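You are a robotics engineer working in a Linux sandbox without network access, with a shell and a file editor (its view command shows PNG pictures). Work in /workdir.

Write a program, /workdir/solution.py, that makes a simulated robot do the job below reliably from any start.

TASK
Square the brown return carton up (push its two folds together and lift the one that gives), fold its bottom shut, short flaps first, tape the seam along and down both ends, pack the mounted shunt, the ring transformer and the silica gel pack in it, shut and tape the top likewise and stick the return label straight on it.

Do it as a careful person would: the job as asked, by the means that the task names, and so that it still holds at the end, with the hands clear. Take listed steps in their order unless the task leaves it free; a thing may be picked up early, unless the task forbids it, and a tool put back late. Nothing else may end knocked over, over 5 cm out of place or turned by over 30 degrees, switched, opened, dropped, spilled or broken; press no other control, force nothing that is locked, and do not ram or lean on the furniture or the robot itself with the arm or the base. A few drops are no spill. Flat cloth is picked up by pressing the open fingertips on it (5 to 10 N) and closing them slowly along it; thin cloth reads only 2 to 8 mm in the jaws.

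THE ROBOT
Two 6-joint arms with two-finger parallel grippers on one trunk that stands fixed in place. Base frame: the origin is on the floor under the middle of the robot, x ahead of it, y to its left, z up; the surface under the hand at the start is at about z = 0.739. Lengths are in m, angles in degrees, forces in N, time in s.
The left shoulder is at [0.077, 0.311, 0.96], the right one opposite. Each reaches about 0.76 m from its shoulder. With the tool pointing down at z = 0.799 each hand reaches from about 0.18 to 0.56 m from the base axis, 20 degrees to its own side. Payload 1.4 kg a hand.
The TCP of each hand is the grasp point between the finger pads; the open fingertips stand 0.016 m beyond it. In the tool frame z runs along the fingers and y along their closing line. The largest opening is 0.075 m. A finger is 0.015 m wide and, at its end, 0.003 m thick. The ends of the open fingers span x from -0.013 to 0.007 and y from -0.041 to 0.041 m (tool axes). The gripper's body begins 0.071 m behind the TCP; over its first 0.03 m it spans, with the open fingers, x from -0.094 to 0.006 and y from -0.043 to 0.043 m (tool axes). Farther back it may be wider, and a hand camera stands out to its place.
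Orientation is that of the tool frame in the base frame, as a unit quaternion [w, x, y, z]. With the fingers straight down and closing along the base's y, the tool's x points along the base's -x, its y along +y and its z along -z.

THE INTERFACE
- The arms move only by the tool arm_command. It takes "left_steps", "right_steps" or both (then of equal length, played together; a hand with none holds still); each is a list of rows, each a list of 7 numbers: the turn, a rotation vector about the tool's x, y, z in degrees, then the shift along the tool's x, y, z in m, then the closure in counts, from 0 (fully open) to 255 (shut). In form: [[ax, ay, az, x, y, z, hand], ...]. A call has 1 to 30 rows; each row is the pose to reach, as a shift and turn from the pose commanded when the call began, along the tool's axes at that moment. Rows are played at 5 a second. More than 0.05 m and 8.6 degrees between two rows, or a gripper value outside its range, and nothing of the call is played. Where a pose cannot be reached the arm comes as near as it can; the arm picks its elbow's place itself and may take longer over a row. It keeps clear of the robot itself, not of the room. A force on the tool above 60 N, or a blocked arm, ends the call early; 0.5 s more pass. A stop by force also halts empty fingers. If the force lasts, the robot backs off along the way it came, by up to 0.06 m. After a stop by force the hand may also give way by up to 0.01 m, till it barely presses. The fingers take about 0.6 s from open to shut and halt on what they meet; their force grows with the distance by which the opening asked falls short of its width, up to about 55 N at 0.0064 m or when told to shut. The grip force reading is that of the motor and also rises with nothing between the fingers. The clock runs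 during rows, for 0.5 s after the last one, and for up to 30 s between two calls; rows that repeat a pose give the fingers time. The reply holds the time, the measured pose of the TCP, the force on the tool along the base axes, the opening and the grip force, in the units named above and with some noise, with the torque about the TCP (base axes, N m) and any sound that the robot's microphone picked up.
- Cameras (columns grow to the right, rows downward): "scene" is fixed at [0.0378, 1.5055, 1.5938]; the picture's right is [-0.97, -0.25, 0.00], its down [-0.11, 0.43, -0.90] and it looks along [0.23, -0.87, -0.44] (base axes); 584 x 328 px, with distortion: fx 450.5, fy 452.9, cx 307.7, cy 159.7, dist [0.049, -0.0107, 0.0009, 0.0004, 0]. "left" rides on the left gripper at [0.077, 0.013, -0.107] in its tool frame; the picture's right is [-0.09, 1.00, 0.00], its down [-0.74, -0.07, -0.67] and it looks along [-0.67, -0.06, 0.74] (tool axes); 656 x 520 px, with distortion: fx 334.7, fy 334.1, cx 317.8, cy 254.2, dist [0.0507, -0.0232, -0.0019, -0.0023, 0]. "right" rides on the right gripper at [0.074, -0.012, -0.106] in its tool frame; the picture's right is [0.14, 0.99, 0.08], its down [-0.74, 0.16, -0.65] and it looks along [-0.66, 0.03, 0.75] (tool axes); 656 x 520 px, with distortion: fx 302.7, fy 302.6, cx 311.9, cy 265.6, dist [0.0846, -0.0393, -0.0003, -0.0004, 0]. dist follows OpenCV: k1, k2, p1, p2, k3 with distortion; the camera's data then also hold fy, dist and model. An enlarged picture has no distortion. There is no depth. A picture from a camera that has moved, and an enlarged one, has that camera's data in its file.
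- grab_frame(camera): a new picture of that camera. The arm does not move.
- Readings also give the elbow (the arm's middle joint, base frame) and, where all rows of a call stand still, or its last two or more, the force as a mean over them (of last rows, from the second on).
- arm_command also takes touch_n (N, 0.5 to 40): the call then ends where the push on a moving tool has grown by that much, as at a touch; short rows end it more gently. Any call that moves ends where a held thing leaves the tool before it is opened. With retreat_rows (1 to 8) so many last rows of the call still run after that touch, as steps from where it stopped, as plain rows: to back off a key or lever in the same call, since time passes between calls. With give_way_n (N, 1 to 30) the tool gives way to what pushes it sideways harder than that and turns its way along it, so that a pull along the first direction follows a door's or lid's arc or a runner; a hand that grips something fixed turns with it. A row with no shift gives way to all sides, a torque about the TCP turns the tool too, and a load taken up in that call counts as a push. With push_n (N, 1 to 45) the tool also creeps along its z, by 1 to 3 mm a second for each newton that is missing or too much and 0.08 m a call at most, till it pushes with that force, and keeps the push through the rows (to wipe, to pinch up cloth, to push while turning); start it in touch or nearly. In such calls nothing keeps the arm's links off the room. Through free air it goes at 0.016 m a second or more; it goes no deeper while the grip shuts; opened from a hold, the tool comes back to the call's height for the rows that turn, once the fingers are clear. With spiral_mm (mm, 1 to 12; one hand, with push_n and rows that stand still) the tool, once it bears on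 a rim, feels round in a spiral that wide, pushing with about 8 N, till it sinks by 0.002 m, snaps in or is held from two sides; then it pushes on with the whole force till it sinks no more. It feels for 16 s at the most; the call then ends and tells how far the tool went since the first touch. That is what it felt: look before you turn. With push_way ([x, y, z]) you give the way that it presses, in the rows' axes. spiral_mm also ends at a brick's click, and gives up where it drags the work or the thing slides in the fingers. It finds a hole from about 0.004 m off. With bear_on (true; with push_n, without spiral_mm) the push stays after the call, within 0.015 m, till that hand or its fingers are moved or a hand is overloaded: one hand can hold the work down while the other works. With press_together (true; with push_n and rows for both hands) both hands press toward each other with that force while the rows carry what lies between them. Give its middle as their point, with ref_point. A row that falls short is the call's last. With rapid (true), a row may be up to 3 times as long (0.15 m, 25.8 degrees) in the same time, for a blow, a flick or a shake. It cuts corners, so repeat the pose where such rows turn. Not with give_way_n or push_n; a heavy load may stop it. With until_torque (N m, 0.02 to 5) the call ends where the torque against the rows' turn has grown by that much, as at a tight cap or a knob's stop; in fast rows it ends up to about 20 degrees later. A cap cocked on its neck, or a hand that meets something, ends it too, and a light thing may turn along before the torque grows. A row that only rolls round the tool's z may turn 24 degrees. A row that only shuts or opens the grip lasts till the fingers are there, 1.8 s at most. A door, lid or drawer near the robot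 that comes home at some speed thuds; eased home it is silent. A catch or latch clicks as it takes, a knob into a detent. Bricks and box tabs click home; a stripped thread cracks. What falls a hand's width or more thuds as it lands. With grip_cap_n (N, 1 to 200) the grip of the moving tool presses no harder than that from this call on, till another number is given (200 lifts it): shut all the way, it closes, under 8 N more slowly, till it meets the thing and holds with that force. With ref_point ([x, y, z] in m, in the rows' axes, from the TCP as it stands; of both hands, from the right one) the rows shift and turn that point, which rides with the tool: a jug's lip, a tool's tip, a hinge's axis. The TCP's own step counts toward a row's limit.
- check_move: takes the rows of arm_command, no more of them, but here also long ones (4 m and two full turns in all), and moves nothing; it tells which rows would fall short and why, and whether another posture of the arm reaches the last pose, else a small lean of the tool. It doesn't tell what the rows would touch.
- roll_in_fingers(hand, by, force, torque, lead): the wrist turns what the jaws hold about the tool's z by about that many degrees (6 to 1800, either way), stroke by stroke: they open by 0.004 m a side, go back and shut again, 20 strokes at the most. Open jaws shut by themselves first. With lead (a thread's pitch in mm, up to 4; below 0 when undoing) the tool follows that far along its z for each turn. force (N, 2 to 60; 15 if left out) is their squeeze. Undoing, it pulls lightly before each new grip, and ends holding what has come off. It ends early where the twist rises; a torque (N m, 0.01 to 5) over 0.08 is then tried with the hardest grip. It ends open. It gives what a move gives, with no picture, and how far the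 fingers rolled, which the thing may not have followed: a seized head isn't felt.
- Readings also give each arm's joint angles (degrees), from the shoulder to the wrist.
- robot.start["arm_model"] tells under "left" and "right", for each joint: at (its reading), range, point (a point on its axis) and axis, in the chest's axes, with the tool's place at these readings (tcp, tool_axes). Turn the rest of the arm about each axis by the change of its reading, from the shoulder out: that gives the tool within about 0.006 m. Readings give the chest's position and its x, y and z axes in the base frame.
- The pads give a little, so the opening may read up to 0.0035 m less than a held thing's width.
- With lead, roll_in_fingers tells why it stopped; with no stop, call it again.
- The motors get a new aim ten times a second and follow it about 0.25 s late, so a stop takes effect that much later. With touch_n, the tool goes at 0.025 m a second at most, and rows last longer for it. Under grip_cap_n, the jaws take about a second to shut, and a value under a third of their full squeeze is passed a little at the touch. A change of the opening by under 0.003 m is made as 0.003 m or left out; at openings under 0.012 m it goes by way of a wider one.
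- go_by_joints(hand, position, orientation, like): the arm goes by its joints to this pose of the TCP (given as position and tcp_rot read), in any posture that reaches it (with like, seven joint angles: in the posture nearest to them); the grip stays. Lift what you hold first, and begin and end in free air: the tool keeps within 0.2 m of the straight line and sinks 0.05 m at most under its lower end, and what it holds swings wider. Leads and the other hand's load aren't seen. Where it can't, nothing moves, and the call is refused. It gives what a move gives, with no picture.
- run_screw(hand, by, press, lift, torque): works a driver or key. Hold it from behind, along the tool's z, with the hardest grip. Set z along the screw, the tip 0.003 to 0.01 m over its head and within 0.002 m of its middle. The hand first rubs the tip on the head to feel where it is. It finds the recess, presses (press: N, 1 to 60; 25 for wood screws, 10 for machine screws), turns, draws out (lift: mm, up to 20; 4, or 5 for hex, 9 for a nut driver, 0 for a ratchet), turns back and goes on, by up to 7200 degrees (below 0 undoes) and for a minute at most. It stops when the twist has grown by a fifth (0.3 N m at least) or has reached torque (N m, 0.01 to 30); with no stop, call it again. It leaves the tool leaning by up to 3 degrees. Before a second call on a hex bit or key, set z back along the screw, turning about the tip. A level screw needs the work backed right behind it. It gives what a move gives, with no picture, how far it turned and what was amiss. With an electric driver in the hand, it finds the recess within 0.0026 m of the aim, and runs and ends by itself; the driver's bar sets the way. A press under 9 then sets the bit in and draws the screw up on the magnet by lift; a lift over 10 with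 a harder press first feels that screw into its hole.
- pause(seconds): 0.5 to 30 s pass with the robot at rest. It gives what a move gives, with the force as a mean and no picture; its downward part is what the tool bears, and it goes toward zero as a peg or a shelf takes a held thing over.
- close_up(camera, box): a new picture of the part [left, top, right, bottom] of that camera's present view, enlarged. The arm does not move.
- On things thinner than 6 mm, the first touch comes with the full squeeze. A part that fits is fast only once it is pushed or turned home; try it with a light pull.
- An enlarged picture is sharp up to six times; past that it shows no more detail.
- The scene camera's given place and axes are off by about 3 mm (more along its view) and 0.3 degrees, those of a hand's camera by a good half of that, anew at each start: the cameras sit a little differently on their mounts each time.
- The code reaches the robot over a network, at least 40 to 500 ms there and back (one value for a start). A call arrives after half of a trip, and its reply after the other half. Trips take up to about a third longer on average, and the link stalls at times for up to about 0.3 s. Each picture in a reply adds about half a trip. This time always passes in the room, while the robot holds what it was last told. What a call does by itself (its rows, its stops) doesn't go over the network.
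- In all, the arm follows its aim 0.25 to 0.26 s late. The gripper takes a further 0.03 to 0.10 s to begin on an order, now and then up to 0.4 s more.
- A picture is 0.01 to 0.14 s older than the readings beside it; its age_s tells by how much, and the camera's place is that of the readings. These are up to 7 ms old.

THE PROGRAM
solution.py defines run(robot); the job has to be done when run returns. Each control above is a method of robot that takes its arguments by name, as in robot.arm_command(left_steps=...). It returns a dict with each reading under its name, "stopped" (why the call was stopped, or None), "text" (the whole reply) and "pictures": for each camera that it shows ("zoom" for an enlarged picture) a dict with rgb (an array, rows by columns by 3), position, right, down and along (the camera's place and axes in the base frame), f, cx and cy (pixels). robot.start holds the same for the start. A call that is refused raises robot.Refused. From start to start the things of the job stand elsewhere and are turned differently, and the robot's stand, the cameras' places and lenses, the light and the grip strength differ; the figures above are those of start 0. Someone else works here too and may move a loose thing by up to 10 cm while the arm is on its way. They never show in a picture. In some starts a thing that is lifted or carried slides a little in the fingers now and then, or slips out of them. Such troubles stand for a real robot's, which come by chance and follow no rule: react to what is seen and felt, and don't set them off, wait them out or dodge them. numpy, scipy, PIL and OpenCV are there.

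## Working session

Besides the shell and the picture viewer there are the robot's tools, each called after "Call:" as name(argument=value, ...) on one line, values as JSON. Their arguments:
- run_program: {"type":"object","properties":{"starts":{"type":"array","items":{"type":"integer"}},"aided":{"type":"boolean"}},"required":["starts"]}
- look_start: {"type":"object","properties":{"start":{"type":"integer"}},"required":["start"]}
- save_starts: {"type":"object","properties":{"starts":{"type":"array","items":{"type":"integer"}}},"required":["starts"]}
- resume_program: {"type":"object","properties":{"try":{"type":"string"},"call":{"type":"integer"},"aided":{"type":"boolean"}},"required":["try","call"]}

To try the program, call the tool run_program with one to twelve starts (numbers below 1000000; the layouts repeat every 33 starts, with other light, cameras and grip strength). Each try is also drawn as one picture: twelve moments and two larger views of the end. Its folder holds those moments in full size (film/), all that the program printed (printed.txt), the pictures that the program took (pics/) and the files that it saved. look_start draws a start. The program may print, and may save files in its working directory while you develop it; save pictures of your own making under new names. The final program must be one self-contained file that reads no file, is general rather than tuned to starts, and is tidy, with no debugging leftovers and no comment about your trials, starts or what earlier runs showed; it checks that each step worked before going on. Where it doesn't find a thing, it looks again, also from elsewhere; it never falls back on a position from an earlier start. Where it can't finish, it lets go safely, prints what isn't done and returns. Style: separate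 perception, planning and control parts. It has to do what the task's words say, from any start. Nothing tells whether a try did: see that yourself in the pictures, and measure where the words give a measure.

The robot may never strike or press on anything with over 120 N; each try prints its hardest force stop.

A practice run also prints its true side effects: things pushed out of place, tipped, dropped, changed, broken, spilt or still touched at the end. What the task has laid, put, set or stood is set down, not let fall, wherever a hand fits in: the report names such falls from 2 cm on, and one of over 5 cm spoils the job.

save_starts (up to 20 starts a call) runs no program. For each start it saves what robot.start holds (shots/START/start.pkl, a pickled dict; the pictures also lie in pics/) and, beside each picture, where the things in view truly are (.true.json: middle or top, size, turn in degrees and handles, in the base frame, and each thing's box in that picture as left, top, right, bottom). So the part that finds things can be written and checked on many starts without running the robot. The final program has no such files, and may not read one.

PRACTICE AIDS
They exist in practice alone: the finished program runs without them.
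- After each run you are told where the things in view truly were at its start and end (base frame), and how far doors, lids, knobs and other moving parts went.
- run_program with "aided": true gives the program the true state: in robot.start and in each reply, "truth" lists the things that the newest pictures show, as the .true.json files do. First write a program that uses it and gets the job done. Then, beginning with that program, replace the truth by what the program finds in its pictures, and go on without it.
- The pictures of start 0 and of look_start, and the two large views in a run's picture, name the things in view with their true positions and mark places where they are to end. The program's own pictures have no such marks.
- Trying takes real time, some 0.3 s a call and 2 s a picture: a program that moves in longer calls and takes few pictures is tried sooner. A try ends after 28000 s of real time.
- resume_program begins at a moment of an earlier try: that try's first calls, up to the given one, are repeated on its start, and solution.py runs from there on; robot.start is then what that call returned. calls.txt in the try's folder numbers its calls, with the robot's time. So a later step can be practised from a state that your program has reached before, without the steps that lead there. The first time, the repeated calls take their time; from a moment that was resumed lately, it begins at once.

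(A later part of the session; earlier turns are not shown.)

```bash
cd /workdir; mkdir -p dev; cat > dev/montage.py <<'EOF'
import pickle, numpy as np, cv2, sys
from PIL import Image
ims=[]
for i in range(12):
    s=pickle.load(open(f'shots/{i}/start.pkl','rb'))
    im=s['pictures']['scene']['rgb']
    im=cv2.resize(im[40:300,140:460],None,fx=1.6,fy=1.6,interpolation=cv2.INTER_CUBIC)
    cv2.putText(im,str(i),(5,25),0,1,(255,255,0),2)
    ims.append(im)
M=np.vstack([np.hstack(ims[r*4:r*4+4]) for r in range(3)])
Image.fromarray(M).save('dev/m.png')
EOF
python3 dev/montage.py
python3 - <<'EOF'
import json,pickle,numpy as np
for i in range(33):
    th={}
    for c in ['scene','right','left']:
        for t in json.load(open(f'/workdir/shots/{i}/pics/000_{c}.true.json'))['things']:
            th[t['name']]=t
    s=pickle.load(open(f'/workdir/shots/{i}/start.pkl','rb'))
    print(i,'scene',s['pictures']['scene']['position'], 'L',s['left_position'],'R',s['right_position'])
    for n,t in th.items():
        if 'flap' in n or 'wall' in n: continue
        print('    ',n,t.get('centre',t.get('top')),t['size'],t['yaw'],t.get('tilt'),t.get('handles',''))
EOF
```

```text
0 scene [0.0378 1.5055 1.5938] L [0.2662, 0.4562, 1.0068] R [0.3071, -0.1243, 0.9529]
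     brown return carton [0.42, -0.001, 0.74] [0.22, 0.111, 0.004] -33.0 0 
     mounted shunt [0.651, 0.199, 0.755] [0.124, 0.036, 0.032] 91.0 0 
     brown return carton inside [0.393, -0.042, 0.817] [0.208, 0.138] -33.0 None 
     ring transformer [0.551, 0.141, 0.758] [0.052, 0.066, 0.038] -12.0 0 
     silica gel pack [0.438, 0.328, 0.753] [0.084, 0.051, 0.028] 167.0 0 
     red tape gun [0.46, -0.397, 0.768] [0.307, 0.125, 0.058] -5.0 0 [[0.365, -0.407, 0.768]]
1 scene [0.242  0.863  1.1195] L [0.308, 0.2452, 0.9989] R [0.2681, -0.0286, 0.9629]
     brown return carton [0.495, 0.048, 0.751] [0.22, 0.111, 0.004] -122.0 0 
     mounted shunt [0.495, 0.327, 0.765] [0.124, 0.036, 0.031] -120.0 0 
     brown return carton inside [0.453, 0.074, 0.827] [0.208, 0.138] -122.0 None 
     ring transformer [0.4, 0.363, 0.766] [0.056, 0.071, 0.034] 31.0 0 
     silica gel pack [0.637, 0.355, 0.762] [0.082, 0.05, 0.026] -104.0 0 
     return label [0.45, -0.472, 0.824] [0.076, 0.114, 0.0] -136.0 0 
     red tape gun [0.493, -0.31, 0.778] [0.307, 0.125, 0.058] 38.0 0 [[0.43, -0.381, 0.778]]
2 scene [0.1979 0.1825 1.9312] L [0.2366, 0.491, 0.979] R [0.3139, -0.1061, 0.9559]
     brown return carton [0.445, 0.045, 0.744] [0.22, 0.111, 0.004] -73.0 0 
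     mounted shunt [0.462, 0.315, 0.758] [0.116, 0.033, 0.033] 64.0 0 
     brown return carton inside [0.397, 0.031, 0.82] [0.208, 0.138] -73.0 None 
     ring transformer [0.349, 0.304, 0.759] [0.059, 0.075, 0.034] 77.0 0 
     silica gel pack [0.564, 0.262, 0.755] [0.089, 0.055, 0.026] -129.0 0 
     return label [0.652, -0.476, 0.817] [0.076, 0.114, 0.0] -81.0 0 
     red tape gun [0.479, -0.32, 0.771] [0.307, 0.125, 0.058] 48.0 0 [[0.429, -0.401, 0.771]]
3 scene [-0.3697  1.0292  1.2917] L [0.2901, 0.3561, 0.9853] R [0.267, 0.0453, 0.9558]
     brown return carton [0.505, 0.269, 0.744] [0.22, 0.111, 0.004] -86.0 0 
     mounted shunt [0.402, 0.467, 0.758] [0.128, 0.037, 0.032] 83.0 0 
     brown return carton inside [0.456, 0.266, 0.82] [0.208, 0.138] -86.0 None 
     ring transformer [0.269, 0.488, 0.761] [0.059, 0.075, 0.038] 110.0 0 
     silica gel pack [0.557, 0.468, 0.756] [0.08, 0.049, 0.029] 89.0 0 
     return label [0.609, -0.329, 0.817] [0.076, 0.114, 0.0] -83.0 0 
     red tape gun [0.495, -0.192, 0.771] [0.307, 0.125, 0.058] 34.0 0 [[0.427, -0.258, 0.771]]
4 scene [0.1897 0.8359 1.2985] L [0.3483, 0.1876, 0.9587] R [0.2662, -0.0442, 0.9586]
     brown return carton [0.449, 0.084, 0.747] [0.22, 0.111, 0.004] -79.0 0 
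     mounted shunt [0.529, 0.278, 0.76] [0.121, 0.035, 0.031] 79.0 0 
     brown return carton inside [0.4, 0.074, 0.823] [0.208, 0.138] -79.0 None 
     ring transformer [0.458, 0.356, 0.762] [0.057, 0.072, 0.035] 175.0 0 
     silica gel pack [0.72, 0.2, 0.759] [0.089, 0.055, 0.028] 60.0 0 
     return label [0.582, -0.502, 0.82] [0.076, 0.114, 0.0] -98.0 0 
     red tape gun [0.418, -0.29, 0.774] [0.307, 0.125, 0.058] 10.0 0 [[0.329, -0.324, 0.774]]
5 scene [0.0185 0.6881 1.2767] L [0.3334, 0.2108, 0.9555] R [0.2664, -0.0433, 0.9559]
     brown return carton [0.467, 0.126, 0.744] [0.22, 0.111, 0.004] -68.0 0 
     mounted shunt [0.417, 0.38, 0.757] [0.13, 0.037, 0.029] 33.0 0 
     brown return carton inside [0.421, 0.107, 0.82] [0.208, 0.138] -68.0 None 
     ring transformer [0.569, 0.372, 0.76] [0.056, 0.071, 0.036] -101.0 0 
     silica gel pack [0.759, 0.108, 0.755] [0.083, 0.051, 0.027] 42.0 0 
     return label [0.629, -0.458, 0.817] [0.076, 0.114, 0.0] -85.0 0 
6 scene [-0.5193  1.2137  1.4834] L [0.2898, 0.1649, 1.0166] R [0.3137, -0.104, 0.9582]
     mounted shunt [0.541, 0.314, 0.758] [0.122, 0.035, 0.029] -90.0 0 
     brown return carton inside [0.485, 0.066, 0.823] [0.208, 0.138] -118.0 None 
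     ring transformer [0.761, 0.179, 0.761] [0.058, 0.074, 0.034] -79.0 0 
     silica gel pack [0.443, 0.252, 0.758] [0.088, 0.054, 0.028] 95.0 0 
     return label [0.401, -0.562, 0.819] [0.076, 0.114, 0.0] -84.0 0 
     red tape gun [0.495, -0.337, 0.773] [0.307, 0.125, 0.058] -24.0 0 [[0.403, -0.315, 0.773]]
7 scene [ 0.1885 -0.0066  1.8718] L [0.3131, 0.2424, 0.9577] R [0.2694, -0.0241, 0.958]
     brown return carton [0.359, 0.082, 0.746] [0.22, 0.111, 0.004] -66.0 0 
     mounted shunt [0.357, 0.334, 0.761] [0.124, 0.036, 0.033] 25.0 0 
     brown return carton inside [0.313, 0.062, 0.823] [0.208, 0.138] -66.0 None 
     ring transformer [0.493, 0.416, 0.763] [0.06, 0.076, 0.037] 19.0 0 
     silica gel pack [0.317, 0.413, 0.759] [0.087, 0.053, 0.029] 34.0 0 
     return label [0.566, -0.429, 0.819] [0.076, 0.114, 0.0] -83.0 0 
     red tape gun [0.456, -0.259, 0.773] [0.307, 0.125, 0.058] 57.0 0 [[0.42, -0.347, 0.773]]
     leaflet [0.713, 0.185, 0.877] [0.42, 0.193, 0.265] -85.0 0 
8 scene [ 0.0956 -0.067   2.1534] L [0.2418, 0.3652, 0.96] R [0.2664, 0.0155, 0.9607]
     brown return carton [0.34, 0.222, 0.748] [0.22, 0.111, 0.004] -85.0 0 
     mounted shunt [0.295, 0.398, 0.762] [0.125, 0.036, 0.031] 98.0 0 
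     brown return carton inside [0.29, 0.218, 0.825] [0.208, 0.138] -85.0 None 
     ring transformer [0.519, 0.259, 0.766] [0.054, 0.068, 0.039] 90.0 0 
     silica gel pack [0.524, 0.377, 0.76] [0.09, 0.055, 0.027] -118.0 0 
     return label [0.532, -0.313, 0.822] [0.076, 0.114, 0.0] -53.0 0 
     red tape gun [0.575, -0.104, 0.775] [0.307, 0.125, 0.058] 26.0 0 [[0.499, -0.16, 0.775]]
9 scene [0.2796 0.8814 1.2843] L [0.3041, 0.2515, 0.9586] R [0.3211, -0.092, 0.9592]
     brown return carton [0.489, 0.125, 0.747] [0.22, 0.111, 0.004] -80.0 0 
     mounted shunt [0.491, 0.417, 0.76] [0.116, 0.033, 0.029] -88.0 0 
     brown return carton inside [0.441, 0.117, 0.824] [0.208, 0.138] -80.0 None 
     ring transformer [0.707, 0.185, 0.764] [0.056, 0.072, 0.037] -98.0 0 
     silica gel pack [0.705, 0.329, 0.761] [0.09, 0.055, 0.03] 49.0 0 
     return label [0.583, -0.429, 0.821] [0.076, 0.114, 0.0] -127.0 0 
     red tape gun [0.594, -0.266, 0.775] [0.307, 0.125, 0.058] -14.0 0 [[0.499, -0.259, 0.775]]
10 scene [ 0.0039 -0.7934  1.269 ] L [0.2822, 0.5668, 0.9544] R [0.2628, -0.0638, 0.9821]
     brown return carton [0.438, 0.078, 0.741] [0.22, 0.111, 0.004] -86.0 0 
     mounted shunt [0.48, 0.294, 0.755] [0.119, 0.034, 0.032] 171.0 0 
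     brown return carton inside [0.389, 0.074, 0.818] [0.208, 0.138] -86.0 None 
     ring transformer [0.608, 0.338, 0.758] [0.059, 0.075, 0.039] -124.0 0 
     silica gel pack [0.622, 0.187, 0.753] [0.087, 0.053, 0.028] -145.0 0 
     return label [0.577, -0.429, 0.814] [0.076, 0.114, 0.0] -86.0 0 
     red tape gun [0.46, -0.297, 0.768] [0.307, 0.125, 0.058] 27.0 0 [[0.385, -0.355, 0.768]]
11 scene [-0.0192  0.7944  1.1839] L [0.2939, 0.2635, 0.9535] R [0.2664, -0.0603, 0.9539]
     mounted shunt [0.533, 0.412, 0.755] [0.124, 0.036, 0.028] -20.0 0 
     brown return carton inside [0.483, 0.147, 0.819] [0.208, 0.138] -158.0 None 
     ring transformer [0.372, 0.331, 0.759] [0.053, 0.067, 0.036] -128.0 0 
     silica gel pack [0.638, 0.33, 0.755] [0.079, 0.048, 0.029] -95.0 0 
     return label [0.421, -0.411, 0.816] [0.076, 0.114, 0.0] -123.0 0 
     red tape gun [0.42, -0.24, 0.77] [0.307, 0.125, 0.058] -21.0 0 [[0.327, -0.222, 0.77]]
12 scene [-0.0039  1.1441  1.3266] L [0.2892, 0.2729, 0.9901] R [0.2631, -0.0601, 0.9739]
     brown return carton [0.393, 0.116, 0.734] [0.22, 0.111, 0.004] -61.0 0 
     mounted shunt [0.478, 0.354, 0.748] [0.123, 0.035, 0.032] -162.0 0 
     brown return carton inside [0.35, 0.092, 0.811] [0.208, 0.138] -61.0 None 
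     ring transformer [0.358, 0.329, 0.75] [0.052, 0.066, 0.035] 162.0 0 
     silica gel pack [0.628, 0.289, 0.745] [0.084, 0.052, 0.026] -5.0 0 
     return label [0.641, -0.436, 0.808] [0.076, 0.114, 0.0] -119.0 0 
     red tape gun [0.519, -0.244, 0.761] [0.307, 0.125, 0.058] 76.0 0 [[0.513, -0.339, 0.761]]
13 scene [-0.0523  1.7032  1.2718] L [0.2651, 0.5793, 0.9461] R [0.2678, -0.0523, 0.9774]
     brown return carton [0.464, 0.077, 0.734] [0.22, 0.111, 0.004] -119.0 0 
     mounted shunt [0.445, 0.375, 0.748] [0.122, 0.035, 0.031] -144.0 0 
     ring transformer [0.559, 0.281, 0.749] [0.053, 0.068, 0.034] 73.0 0 
     silica gel pack [0.588, 0.392, 0.747] [0.079, 0.049, 0.03] -168.0 0 
     return label [0.572, -0.459, 0.807] [0.076, 0.114, 0.0] -91.0 0 
     red tape gun [0.485, -0.264, 0.761] [0.307, 0.125, 0.058] 24.0 0 [[0.406, -0.317, 0.761]]
14 scene [0.0236 0.8894 1.0985] L [0.3223, 0.2307, 0.9511] R [0.316, -0.0982, 0.9509]
     brown return carton [0.339, 0.001, 0.739] [0.22, 0.111, 0.004] -9.0 0 
     mounted shunt [0.402, 0.23, 0.752] [0.117, 0.034, 0.03] -136.0 0 
     brown return carton inside [0.331, -0.049, 0.815] [0.208, 0.138] -9.0 None 
     ring transformer [0.533, 0.296, 0.756] [0.059, 0.075, 0.038] -58.0 0 
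     silica gel pack [0.252, 0.361, 0.751] [0.083, 0.051, 0.028] -125.0 0 
     return label [0.658, -0.394, 0.812] [0.076, 0.114, 0.0] -105.0 0 
     red tape gun [0.417, -0.332, 0.766] [0.307, 0.125, 0.058] 105.0 0 [[0.457, -0.418, 0.766]]
15 scene [0.1422 0.9555 1.1066] L [0.2864, 0.2724, 0.9698] R [0.3262, -0.0731, 0.9457]
     brown return carton [0.378, 0.081, 0.734] [0.22, 0.111, 0.004] -114.0 0 
     mounted shunt [0.488, 0.464, 0.748] [0.12, 0.035, 0.03] -1.0 0 
     brown return carton inside [0.332, 0.102, 0.811] [0.208, 0.138] -114.0 None 
     ring transformer [0.41, 0.304, 0.751] [0.059, 0.075, 0.038] 142.0 0 
     silica gel pack [0.543, 0.233, 0.747] [0.08, 0.049, 0.029] -172.0 0 
     return label [0.467, -0.485, 0.808] [0.076, 0.114, 0.0] -99.0 0 
     red tape gun [0.388, -0.321, 0.761] [0.307, 0.125, 0.058] -1.0 0 [[0.294, -0.336, 0.761]]
16 scene [-0.034   0.818   1.0643] L [0.3566, 0.164, 0.9521] R [0.3141, -0.1045, 0.9524]
     brown return carton [0.468, 0.018, 0.74] [0.22, 0.111, 0.004] -86.0 0 
     mounted shunt [0.517, 0.413, 0.753] [0.125, 0.036, 0.03] 4.0 0 
     brown return carton inside [0.419, 0.014, 0.817] [0.208, 0.138] -86.0 None 
     ring transformer [0.391, 0.266, 0.755] [0.052, 0.066, 0.033] 68.0 0 
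     silica gel pack [0.556, 0.188, 0.752] [0.086, 0.052, 0.028] 111.0 0 
     return label [0.429, -0.516, 0.814] [0.076, 0.114, 0.0] -130.0 0 
     red tape gun [0.396, -0.31, 0.768] [0.307, 0.125, 0.058] -29.0 0 [[0.306, -0.28, 0.768]]
17 scene [0.0718 0.7057 1.1566] L [0.3244, 0.225, 1.0038] R [0.2636, -0.0654, 0.9611]
     brown return carton [0.493, 0.054, 0.749] [0.22, 0.111, 0.004] -95.0 0 
     mounted shunt [0.606, 0.211, 0.763] [0.132, 0.038, 0.03] 17.0 0 
     brown return carton inside [0.443, 0.058, 0.826] [0.208, 0.138] -95.0 None 
     ring transformer [0.515, 0.306, 0.767] [0.061, 0.077, 0.039] 81.0 0 
     silica gel pack [0.402, 0.252, 0.761] [0.084, 0.051, 0.028] -6.0 0 
     return label [0.555, -0.468, 0.823] [0.076, 0.114, 0.0] -95.0 0 
     red tape gun [0.476, -0.328, 0.777] [0.307, 0.125, 0.058] 18.0 0 [[0.393, -0.373, 0.777]]
18 scene [0.0451 0.89   1.1948] L [0.3227, 0.2307, 1.002] R [0.2658, -0.0512, 0.966]
     brown return carton [0.471, 0.084, 0.734] [0.22, 0.111, 0.004] -111.0 0 
     mounted shunt [0.455, 0.487, 0.747] [0.125, 0.036, 0.03] 83.0 0 
     brown return carton inside [0.424, 0.101, 0.811] [0.208, 0.138] -111.0 None 
     ring transformer [0.531, 0.319, 0.751] [0.055, 0.07, 0.037] 161.0 0 
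     silica gel pack [0.337, 0.325, 0.747] [0.086, 0.052, 0.029] -4.0 0 
     return label [0.483, -0.44, 0.808] [0.076, 0.114, 0.0] -100.0 0 
     red tape gun [0.525, -0.285, 0.761] [0.307, 0.125, 0.058] 13.0 0 [[0.437, -0.323, 0.761]]
19 scene [0.1682 0.178  1.8517] L [0.3329, 0.2606, 0.9921] R [0.2665, -0.0565, 0.9988]
     brown return carton [0.384, 0.079, 0.745] [0.22, 0.111, 0.004] -81.0 0 
     mounted shunt [0.636, 0.345, 0.759] [0.121, 0.035, 0.03] -130.0 0 
     brown return carton inside [0.335, 0.071, 0.822] [0.208, 0.138] -81.0 None 
     ring transformer [0.263, 0.411, 0.762] [0.055, 0.07, 0.037] 2.0 0 
     silica gel pack [0.333, 0.31, 0.757] [0.082, 0.05, 0.027] 47.0 0 
     return label [0.468, -0.492, 0.819] [0.076, 0.114, 0.0] -81.0 0 
     red tape gun [0.469, -0.251, 0.773] [0.307, 0.125, 0.058] 23.0 0 [[0.389, -0.303, 0.773]]
20 scene [-0.341   1.0108  1.4052] L [0.2999, 0.259, 1.0214] R [0.2691, -0.0247, 0.9907]
     brown return carton [0.414, 0.092, 0.748] [0.22, 0.111, 0.004] -3.0 0 
     mounted shunt [0.296, 0.326, 0.76] [0.127, 0.037, 0.028] 106.0 0 
     brown return carton inside [0.411, 0.043, 0.824] [0.208, 0.138] -3.0 None 
     ring transformer [0.443, 0.341, 0.765] [0.058, 0.074, 0.038] 140.0 0 
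     silica gel pack [0.393, 0.477, 0.759] [0.091, 0.056, 0.026] -63.0 0 
     return label [0.677, -0.362, 0.821] [0.076, 0.114, 0.0] -66.0 0 
     red tape gun [0.539, -0.181, 0.775] [0.307, 0.125, 0.058] 9.0 0 [[0.449, -0.213, 0.775]]
21 scene [-0.0256  0.7436  1.0858] L [0.317, 0.2352, 0.9875] R [0.2663, -0.0414, 0.9633]
     brown return carton [0.49, 0.09, 0.751] [0.22, 0.111, 0.004] -118.0 0 
     mounted shunt [0.477, 0.356, 0.764] [0.135, 0.039, 0.031] 151.0 0 
     brown return carton inside [0.446, 0.113, 0.827] [0.208, 0.138] -118.0 None 
     ring transformer [0.376, 0.284, 0.766] [0.058, 0.073, 0.034] 3.0 0 
     silica gel pack [0.693, 0.295, 0.763] [0.092, 0.056, 0.029] 164.0 0 
     return label [0.369, -0.491, 0.824] [0.076, 0.114, 0.0] -72.0 0 
     red tape gun [0.422, -0.303, 0.778] [0.307, 0.125, 0.058] 8.0 0 [[0.331, -0.332, 0.778]]
22 scene [0.1636 0.8504 1.3294] L [0.2874, 0.1686, 1.0229] R [0.2626, -0.0617, 0.962]
     brown return carton [0.454, 0.063, 0.75] [0.22, 0.111, 0.004] -68.0 0 
     mounted shunt [0.437, 0.248, 0.764] [0.12, 0.035, 0.031] -161.0 0 
     brown return carton inside [0.408, 0.044, 0.826] [0.208, 0.138] -68.0 None 
     ring transformer [0.474, 0.457, 0.766] [0.06, 0.076, 0.036] -148.0 0 
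     silica gel pack [0.552, 0.314, 0.761] [0.089, 0.055, 0.027] 55.0 0 
     red tape gun [0.48, -0.27, 0.777] [0.307, 0.125, 0.058] -16.0 0 [[0.386, -0.26, 0.777]]
23 scene [0.2809 0.9804 1.0848] L [0.2192, 0.5095, 0.9592] R [0.2657, -0.0539, 0.9624]
     brown return carton [0.469, 0.102, 0.751] [0.22, 0.111, 0.004] -114.0 0 
     mounted shunt [0.476, 0.313, 0.764] [0.118, 0.034, 0.029] -121.0 0 
     brown return carton inside [0.424, 0.123, 0.827] [0.208, 0.138] -114.0 None 
     ring transformer [0.37, 0.368, 0.767] [0.053, 0.067, 0.036] 84.0 0 
     silica gel pack [0.275, 0.131, 0.762] [0.09, 0.055, 0.027] 51.0 0 
     return label [0.479, -0.458, 0.824] [0.076, 0.114, 0.0] -92.0 0 
     red tape gun [0.446, -0.266, 0.778] [0.307, 0.125, 0.058] 2.0 0 [[0.353, -0.286, 0.778]]
24 scene [-0.0218  0.8678  1.311 ] L [0.26, 0.3299, 0.9545] R [0.2691, -0.0046, 0.9557]
     brown return carton [0.417, 0.166, 0.743] [0.22, 0.111, 0.004] -84.0 0 
     mounted shunt [0.405, 0.328, 0.756] [0.132, 0.038, 0.028] 6.0 0 
     brown return carton inside [0.368, 0.161, 0.82] [0.208, 0.138] -84.0 None 
     ring transformer [0.538, 0.474, 0.759] [0.054, 0.069, 0.035] -177.0 0 
     silica gel pack [0.309, 0.492, 0.756] [0.084, 0.051, 0.03] -82.0 0 
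     return label [0.574, -0.335, 0.817] [0.076, 0.114, 0.0] -84.0 0 
     red tape gun [0.461, -0.202, 0.771] [0.307, 0.125, 0.058] 20.0 0 [[0.379, -0.25, 0.771]]
25 scene [0.198  0.1234 1.9182] L [0.217, 0.5101, 0.9711] R [0.322, -0.0804, 0.9456]
     brown return carton [0.35, 0.068, 0.733] [0.22, 0.111, 0.004] -93.0 0 
     mounted shunt [0.51, 0.279, 0.746] [0.127, 0.036, 0.03] 92.0 0 
     brown return carton inside [0.3, 0.07, 0.81] [0.208, 0.138] -93.0 None 
     ring transformer [0.403, 0.275, 0.748] [0.056, 0.071, 0.034] -37.0 0 
     silica gel pack [0.392, 0.42, 0.746] [0.091, 0.056, 0.029] 66.0 0 
     return label [0.649, -0.419, 0.807] [0.076, 0.114, 0.0] -107.0 0 
     red tape gun [0.477, -0.253, 0.76] [0.307, 0.125, 0.058] 17.0 0 [[0.393, -0.297, 0.76]]
26 scene [0.0046 1.247  1.4019] L [0.305, 0.2522, 0.9434] R [0.2692, 0.0054, 0.9451]
     brown return carton [0.465, 0.173, 0.732] [0.22, 0.111, 0.004] -104.0 0 
     mounted shunt [0.493, 0.56, 0.745] [0.125, 0.036, 0.03] -152.0 0 
     brown return carton inside [0.417, 0.185, 0.809] [0.208, 0.138] -104.0 None 
     ring transformer [0.456, 0.351, 0.75] [0.055, 0.069, 0.038] 176.0 0 
     silica gel pack [0.65, 0.322, 0.744] [0.082, 0.05, 0.027] 1.0 0 
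     return label [0.511, -0.42, 0.806] [0.076, 0.114, 0.0] -72.0 0 
     red tape gun [0.552, -0.241, 0.759] [0.307, 0.125, 0.058] -5.0 0 [[0.457, -0.25, 0.759]]
27 scene [-8.0000e-04  1.4490e-01  2.2691e+00] L [0.3568, 0.4747, 0.9491] R [0.313, -0.2394, 1.0171]
     mounted shunt [0.649, 0.01, 0.748] [0.133, 0.038, 0.028] -27.0 0 
     brown return carton inside [0.327, -0.054, 0.813] [0.208, 0.138] -111.0 None 
     ring transformer [0.452, 0.137, 0.751] [0.059, 0.075, 0.034] 120.0 0 
     silica gel pack [0.613, 0.124, 0.747] [0.079, 0.048, 0.027] 94.0 0 
     return label [0.503, -0.638, 0.809] [0.076, 0.114, 0.0] -110.0 0 
     red tape gun [0.323, -0.429, 0.763] [0.307, 0.125, 0.058] -23.0 0 [[0.23, -0.409, 0.763]]
28 scene [-0.4205  1.5728  1.3298] L [0.2527, 0.3032, 0.9989] R [0.2683, 0.0059, 0.9462]
     brown return carton [0.458, 0.25, 0.733] [0.22, 0.111, 0.004] -81.0 0 
     mounted shunt [0.659, 0.234, 0.746] [0.12, 0.035, 0.029] 40.0 0 
     brown return carton inside [0.409, 0.242, 0.81] [0.208, 0.138] -81.0 None 
     ring transformer [0.398, 0.591, 0.75] [0.057, 0.073, 0.037] 90.0 0 
     silica gel pack [0.351, 0.421, 0.746] [0.08, 0.049, 0.028] 126.0 0 
     return label [0.642, -0.242, 0.807] [0.076, 0.114, 0.0] -81.0 0 
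     red tape gun [0.527, -0.103, 0.761] [0.307, 0.125, 0.058] 8.0 0 [[0.437, -0.134, 0.761]]
29 scene [-0.2697  1.1662  1.3457] L [0.3284, 0.3656, 0.9541] R [0.2701, -0.0002, 0.9545]
     brown return carton [0.337, 0.128, 0.742] [0.22, 0.111, 0.004] -64.0 0 
     mounted shunt [0.399, 0.391, 0.756] [0.117, 0.034, 0.032] 96.0 0 
     brown return carton inside [0.292, 0.107, 0.818] [0.208, 0.138] -64.0 None 
     ring transformer [0.516, 0.264, 0.759] [0.058, 0.074, 0.039] 133.0 0 
     silica gel pack [0.442, 0.492, 0.755] [0.081, 0.049, 0.03] 173.0 0 
     return label [0.641, -0.363, 0.815] [0.076, 0.114, 0.0] -107.0 0 
     red tape gun [0.54, -0.171, 0.769] [0.307, 0.125, 0.058] -5.0 0 [[0.445, -0.18, 0.769]]
30 scene [0.1622 0.0513 1.868 ] L [0.3053, 0.2519, 0.9544] R [0.267, -0.0416, 0.9555]
     brown return carton [0.405, 0.128, 0.743] [0.22, 0.111, 0.004] -91.0 0 
     mounted shunt [0.519, 0.299, 0.757] [0.13, 0.037, 0.032] -19.0 0 
     brown return carton inside [0.355, 0.129, 0.82] [0.208, 0.138] -91.0 None 
     ring transformer [0.303, 0.291, 0.759] [0.054, 0.068, 0.035] -113.0 0 
     silica gel pack [0.621, 0.395, 0.755] [0.079, 0.048, 0.027] 84.0 0 
     return label [0.628, -0.374, 0.817] [0.076, 0.114, 0.0] -86.0 0 
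     red tape gun [0.408, -0.283, 0.771] [0.307, 0.125, 0.058] 18.0 0 [[0.324, -0.328, 0.771]]
31 scene [-0.1965  0.7535  1.1717] L [0.3046, 0.3168, 0.9972] R [0.2681, -0.019, 0.9543]
     brown return carton [0.514, 0.135, 0.742] [0.22, 0.111, 0.004] -72.0 0 
     mounted shunt [0.544, 0.424, 0.757] [0.122, 0.035, 0.032] -143.0 0 
     brown return carton inside [0.467, 0.12, 0.819] [0.208, 0.138] -72.0 None 
     ring transformer [0.38, 0.368, 0.757] [0.053, 0.067, 0.034] 31.0 0 
     silica gel pack [0.672, 0.479, 0.754] [0.091, 0.056, 0.028] 23.0 0 
     return label [0.765, -0.398, 0.816] [0.076, 0.114, 0.0] -56.0 0 
     red tape gun [0.566, -0.232, 0.769] [0.307, 0.125, 0.058] 38.0 0 [[0.502, -0.303, 0.769]]
32 scene [0.3797 0.6527 1.5585] L [0.3053, 0.1323, 1.0067] R [0.3046, -0.1286, 0.9514]
     brown return carton [0.474, -0.024, 0.74] [0.22, 0.111, 0.004] -98.0 0 
     mounted shunt [0.485, 0.333, 0.754] [0.133, 0.038, 0.032] -71.0 0 
     brown return carton inside [0.425, -0.017, 0.816] [0.208, 0.138] -98.0 None 
     ring transformer [0.33, 0.116, 0.757] [0.053, 0.068, 0.038] 143.0 0 
     silica gel pack [0.575, 0.346, 0.751] [0.091, 0.056, 0.027] -117.0 0 
     red tape gun [0.404, -0.358, 0.767] [0.307, 0.125, 0.058] -2.0 0 [[0.31, -0.372, 0.767]]
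```

View /workdir/dev/m.png

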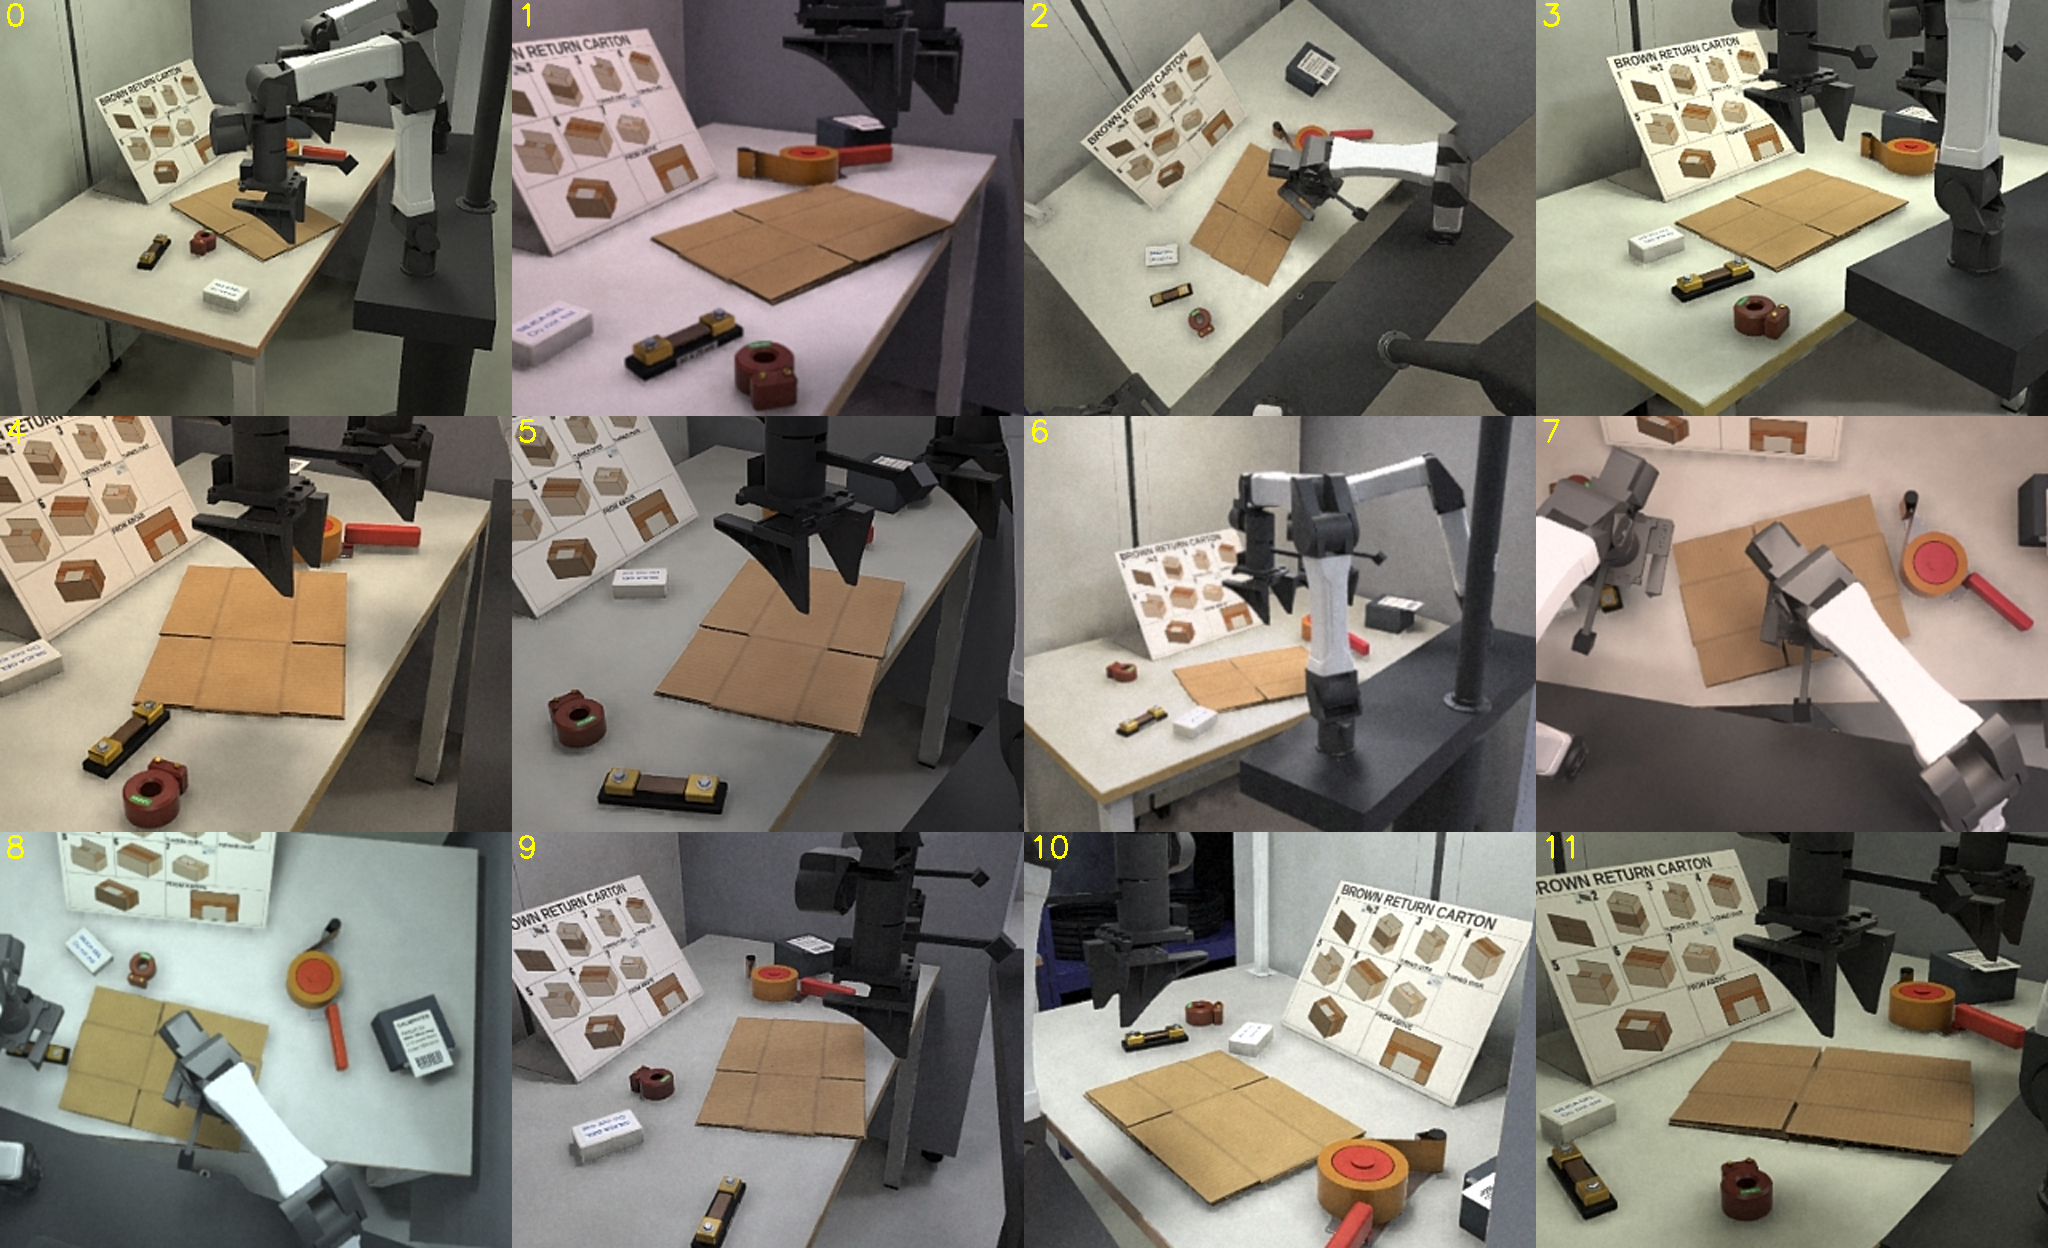

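```bash
cd /workdir; cat > solution.py <<'EOF'
import numpy as np, json
def run(robot):
    s=robot.start
    cam=s['pictures']['scene']
    def proj(p):
        d=np.array(p)-cam['position']
        z=d@cam['along']
        return cam['cx']+cam['f']*(d@cam['right'])/z, cam['cy']+cam['f']*(d@cam['down'])/z, cam['f']/z
    print(json.dumps(s['truth'],indent=0)[:200])
    T={t['name']:t for t in s['truth']}
    print(list(T))
    for n,r in [('red tape gun',0.17),('return label',0.12),('brown return carton',0.25)]:
        if n in T:
            u,v,k=proj(T[n]['centre'])
            b=[max(0,u-r*k),max(0,v-r*k*0.7),min(583,u+r*k),min(327,v+r*k*0.7)]
            o=robot.close_up(camera='scene',box=[int(x) for x in b])
            print(o['text'])
            print({k:(v if k!='rgb' else v.shape) for k,v in o['pictures']['zoom'].items()})
    for b in ([300,60,460,240],[330,70,400,130],[390,80,460,150],[320,120,390,190],[380,140,450,220]):
        o=robot.close_up(camera='scene',box=b)
EOF
```

```text
(no output)
```

Call:
run_program(starts=[10], aided=true)

```text
start 10: the program ran to its end; ended at 3 s after 8 calls; force stops 0; side effects: none; picture: runs/004_start10/film.png
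truly, at the start (base frame, m): brown return carton middle [0.438, 0.078, 0.741], turned -86.0 degrees; mounted shunt middle [0.48, 0.294, 0.755], turned 171.0 degrees; brown return carton inside top [0.389, 0.074, 0.818], turned -86.0 degrees; ring transformer middle [0.608, 0.338, 0.758], turned -124.0 degrees; silica gel pack middle [0.622, 0.187, 0.753], turned -145.0 degrees; return label middle [0.577, -0.429, 0.814], turned -86.0 degrees; brown return carton back bottom flap middle [0.354, -0.078, 0.75], turned to 0.0 degrees (shut 90.0, open 0.0); brown return carton right bottom flap middle [0.361, -0.113, 0.743], turned to -0.0 degrees (shut 90.0, open 0.0); brown return carton front bottom flap middle [0.344, 0.071, 0.741], turned to 0.0 degrees (shut 90.0, open 0.0); brown return carton back wall middle [0.448, -0.072, 0.75], turned to 178.0 degrees (shut 90.0, open 0.0); brown return carton right wall middle [0.45, -0.107, 0.743], turned to 2.0 degrees (shut 90.0, open 0.0); brown return carton left bottom flap middle [0.346, 0.107, 0.747], turned to 0.0 degrees (shut 90.0, open 0.0); brown return carton left wall middle [0.436, 0.113, 0.747], turned to 2.0 degrees (shut 90.0, open 0.0); brown return carton back top flap middle [0.542, -0.066, 0.75], turned to 0.0 degrees (shut 90.0, open 0.0); red tape gun middle [0.46, -0.297, 0.768], turned 27.0 degrees; brown return carton front top flap middle [0.532, 0.084, 0.741], turned to 0.0 degrees (shut 90.0, open 0.0)
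truly, at the end (base frame, m): brown return carton middle [0.438, 0.078, 0.741], turned -86.0 degrees; mounted shunt middle [0.48, 0.294, 0.755], turned 171.0 degrees; brown return carton inside top [0.389, 0.074, 0.818], turned -86.0 degrees; ring transformer middle [0.608, 0.338, 0.758], turned -124.0 degrees; silica gel pack middle [0.622, 0.187, 0.753], turned -145.0 degrees; return label middle [0.577, -0.429, 0.814], turned -86.0 degrees; brown return carton back bottom flap middle [0.354, -0.078, 0.75], turned to 0.0 degrees (shut 90.0, open 0.0); brown return carton right bottom flap middle [0.361, -0.113, 0.743], turned to -0.0 degrees (shut 90.0, open 0.0); brown return carton front bottom flap middle [0.344, 0.071, 0.741], turned to 0.0 degrees (shut 90.0, open 0.0); brown return carton back wall middle [0.448, -0.072, 0.75], turned to 178.0 degrees (shut 90.0, open 0.0); brown return carton right wall middle [0.45, -0.107, 0.743], turned to 2.0 degrees (shut 90.0, open 0.0); brown return carton left bottom flap middle [0.346, 0.107, 0.747], turned to 0.0 degrees (shut 90.0, open 0.0); brown return carton left wall middle [0.436, 0.113, 0.747], turned to 2.0 degrees (shut 90.0, open 0.0); brown return carton back top flap middle [0.542, -0.066, 0.75], turned to 0.0 degrees (shut 90.0, open 0.0); red tape gun middle [0.46, -0.297, 0.768], turned 27.0 degrees; brown return carton front top flap middle [0.532, 0.084, 0.741], turned to 0.0 degrees (shut 90.0, open 0.0)
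truly, parts that move: brown return carton back bottom flap turns from 90 (shut) to 0 (open) degrees: 0 at the start, 0 to 0 on the way, 0 at the end; brown return carton right bottom flap turns from 90 (shut) to 0 (open) degrees: -0 at the start, -0 to -0 on the way, -0 at the end; brown return carton front bottom flap turns from 90 (shut) to 0 (open) degrees: 0 at the start, 0 to 0 on the way, 0 at the end; brown return carton back wall turns from 90 (shut) to 0 (open) degrees: 178 at the start, 178 to 178 on the way, 178 at the end; brown return carton right wall turns from 90 (shut) to 0 (open) degrees: 2 at the start, 2 to 2 on the way, 2 at the end; brown return carton left bottom flap turns from 90 (shut) to 0 (open) degrees: 0 at the start, 0 to 0 on the way, 0 at the end; brown return carton left wall turns from 90 (shut) to 0 (open) degrees: 2 at the start, 2 to 2 on the way, 2 at the end; brown return carton back top flap turns from 90 (shut) to 0 (open) degrees: 0 at the start, 0 to 0 on the way, 0 at the end
[
{
"name": "brown return carton",
"centre": [
0.438,
0.078,
0.741
],
"size": [
0.22,
0.111,
0.004
],
"yaw": -86.0,
"tilt": 0,
"foot_top_z": [
0.739,
0.743
]
},
{
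"name": "mounted shunt",
"centre": [

['brown return carton', 'mounted shunt', 'brown return carton inside', 'ring transformer', 'silica gel pack', 'return label', 'brown return carton back bottom flap', 'brown return carton right bottom flap', 'brown return carton front bottom flap', 'brown return carton back wall', 'brown return carton right wall', 'brown return carton left bottom flap', 'brown return carton left wall', 'brown return carton back top flap', 'red tape gun', 'brown return carton front top flap']
2.71 times; it has an f, cx and cy of its own
{'position': array([ 0.0039, -0.7934,  1.269 ]), 'right': array([ 0.8285, -0.56  ,  0.    ]), 'down': array([-0.2224, -0.329 , -0.9178]), 'along': array([ 0.514 ,  0.7603, -0.3971]), 'f': 1174.3, 'cx': 150.7, 'cy': -106.6, 'age_s': 0.025, 'rgb': (327, 584, 3)}
3.40 times; it has an f, cx and cy of its own
{'position': array([ 0.0039, -0.7934,  1.269 ]), 'right': array([ 0.8285, -0.56  ,  0.    ]), 'down': array([-0.2224, -0.329 , -0.9178]), 'along': array([ 0.514 ,  0.7603, -0.3971]), 'f': 1472.4, 'cx': -229.8, 'cy': -162.4, 'age_s': 0.032, 'rgb': (327, 584, 3)}
2.38 times; it has an f, cx and cy of its own
{'position': array([ 0.0039, -0.7934,  1.269 ]), 'right': array([ 0.8285, -0.56  ,  0.    ]), 'down': array([-0.2224, -0.329 , -0.9178]), 'along': array([ 0.514 ,  0.7603, -0.3971]), 'f': 1032.7, 'cx': 413.6, 'cy': 69.7, 'age_s': 0.026, 'rgb': (327, 584, 3)}
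```

```bash
cd /workdir; ls -R runs/004_start10 | head -60; cat runs/004_start10/calls.txt; cat > dev/mont.py <<'EOF'
import sys, numpy as np, cv2
from PIL import Image
# usage: mont.py out cols scale files...
out,cols,sc=sys.argv[1],int(sys.argv[2]),float(sys.argv[3])
fs=sys.argv[4:]
ims=[np.array(Image.open(f).convert('RGB')) for f in fs]
ims=[cv2.resize(i,None,fx=sc,fy=sc,interpolation=cv2.INTER_CUBIC if sc>1 else cv2.INTER_AREA) for i in ims]
h=max(i.shape[0] for i in ims);w=max(i.shape[1] for i in ims)
rows=(len(ims)+cols-1)//cols
M=np.zeros((rows*h,cols*w,3),np.uint8)
for k,i in enumerate(ims):
    r,c=divmod(k,cols); M[r*h:r*h+i.shape[0],c*w:c*w+i.shape[1]]=i
    cv2.putText(M,fs[k].split('/')[-1][:-4],(c*w+3,r*h+14),0,0.5,(255,255,0),1)
Image.fromarray(M).save(out)
EOF
python3 dev/mont.py dev/m.png 3 1.1 runs/004_start10/pics/*zoom*.png
```

```text
runs/004_start10:
calls.txt
film
film.png
pics
printed.txt
solution.py

runs/004_start10/film:
00_0s.png
01_0s.png
02_0s.png
03_0s.png
04_0s.png
05_0s.png
06_3s.png
07_3s.png
08_3s.png
09_3s.png
10_3s.png
11_3s.png

runs/004_start10/pics:
000_left.json
000_left.png
000_right.json
000_right.png
000_scene.json
000_scene.png
001_zoom.json
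001_zoom.png
002_zoom.json
002_zoom.png
003_zoom.json
003_zoom.png
004_zoom.json
004_zoom.png
005_zoom.json
005_zoom.png
006_zoom.json
006_zoom.png
007_zoom.json
007_zoom.png
008_zoom.json
008_zoom.png
1 0.1 s close_up
2 0.6 s close_up
3 0.9 s close_up
4 1.3 s close_up
5 1.7 s close_up
6 2.1 s close_up
7 2.5 s close_up
8 2.9 s close_up
```

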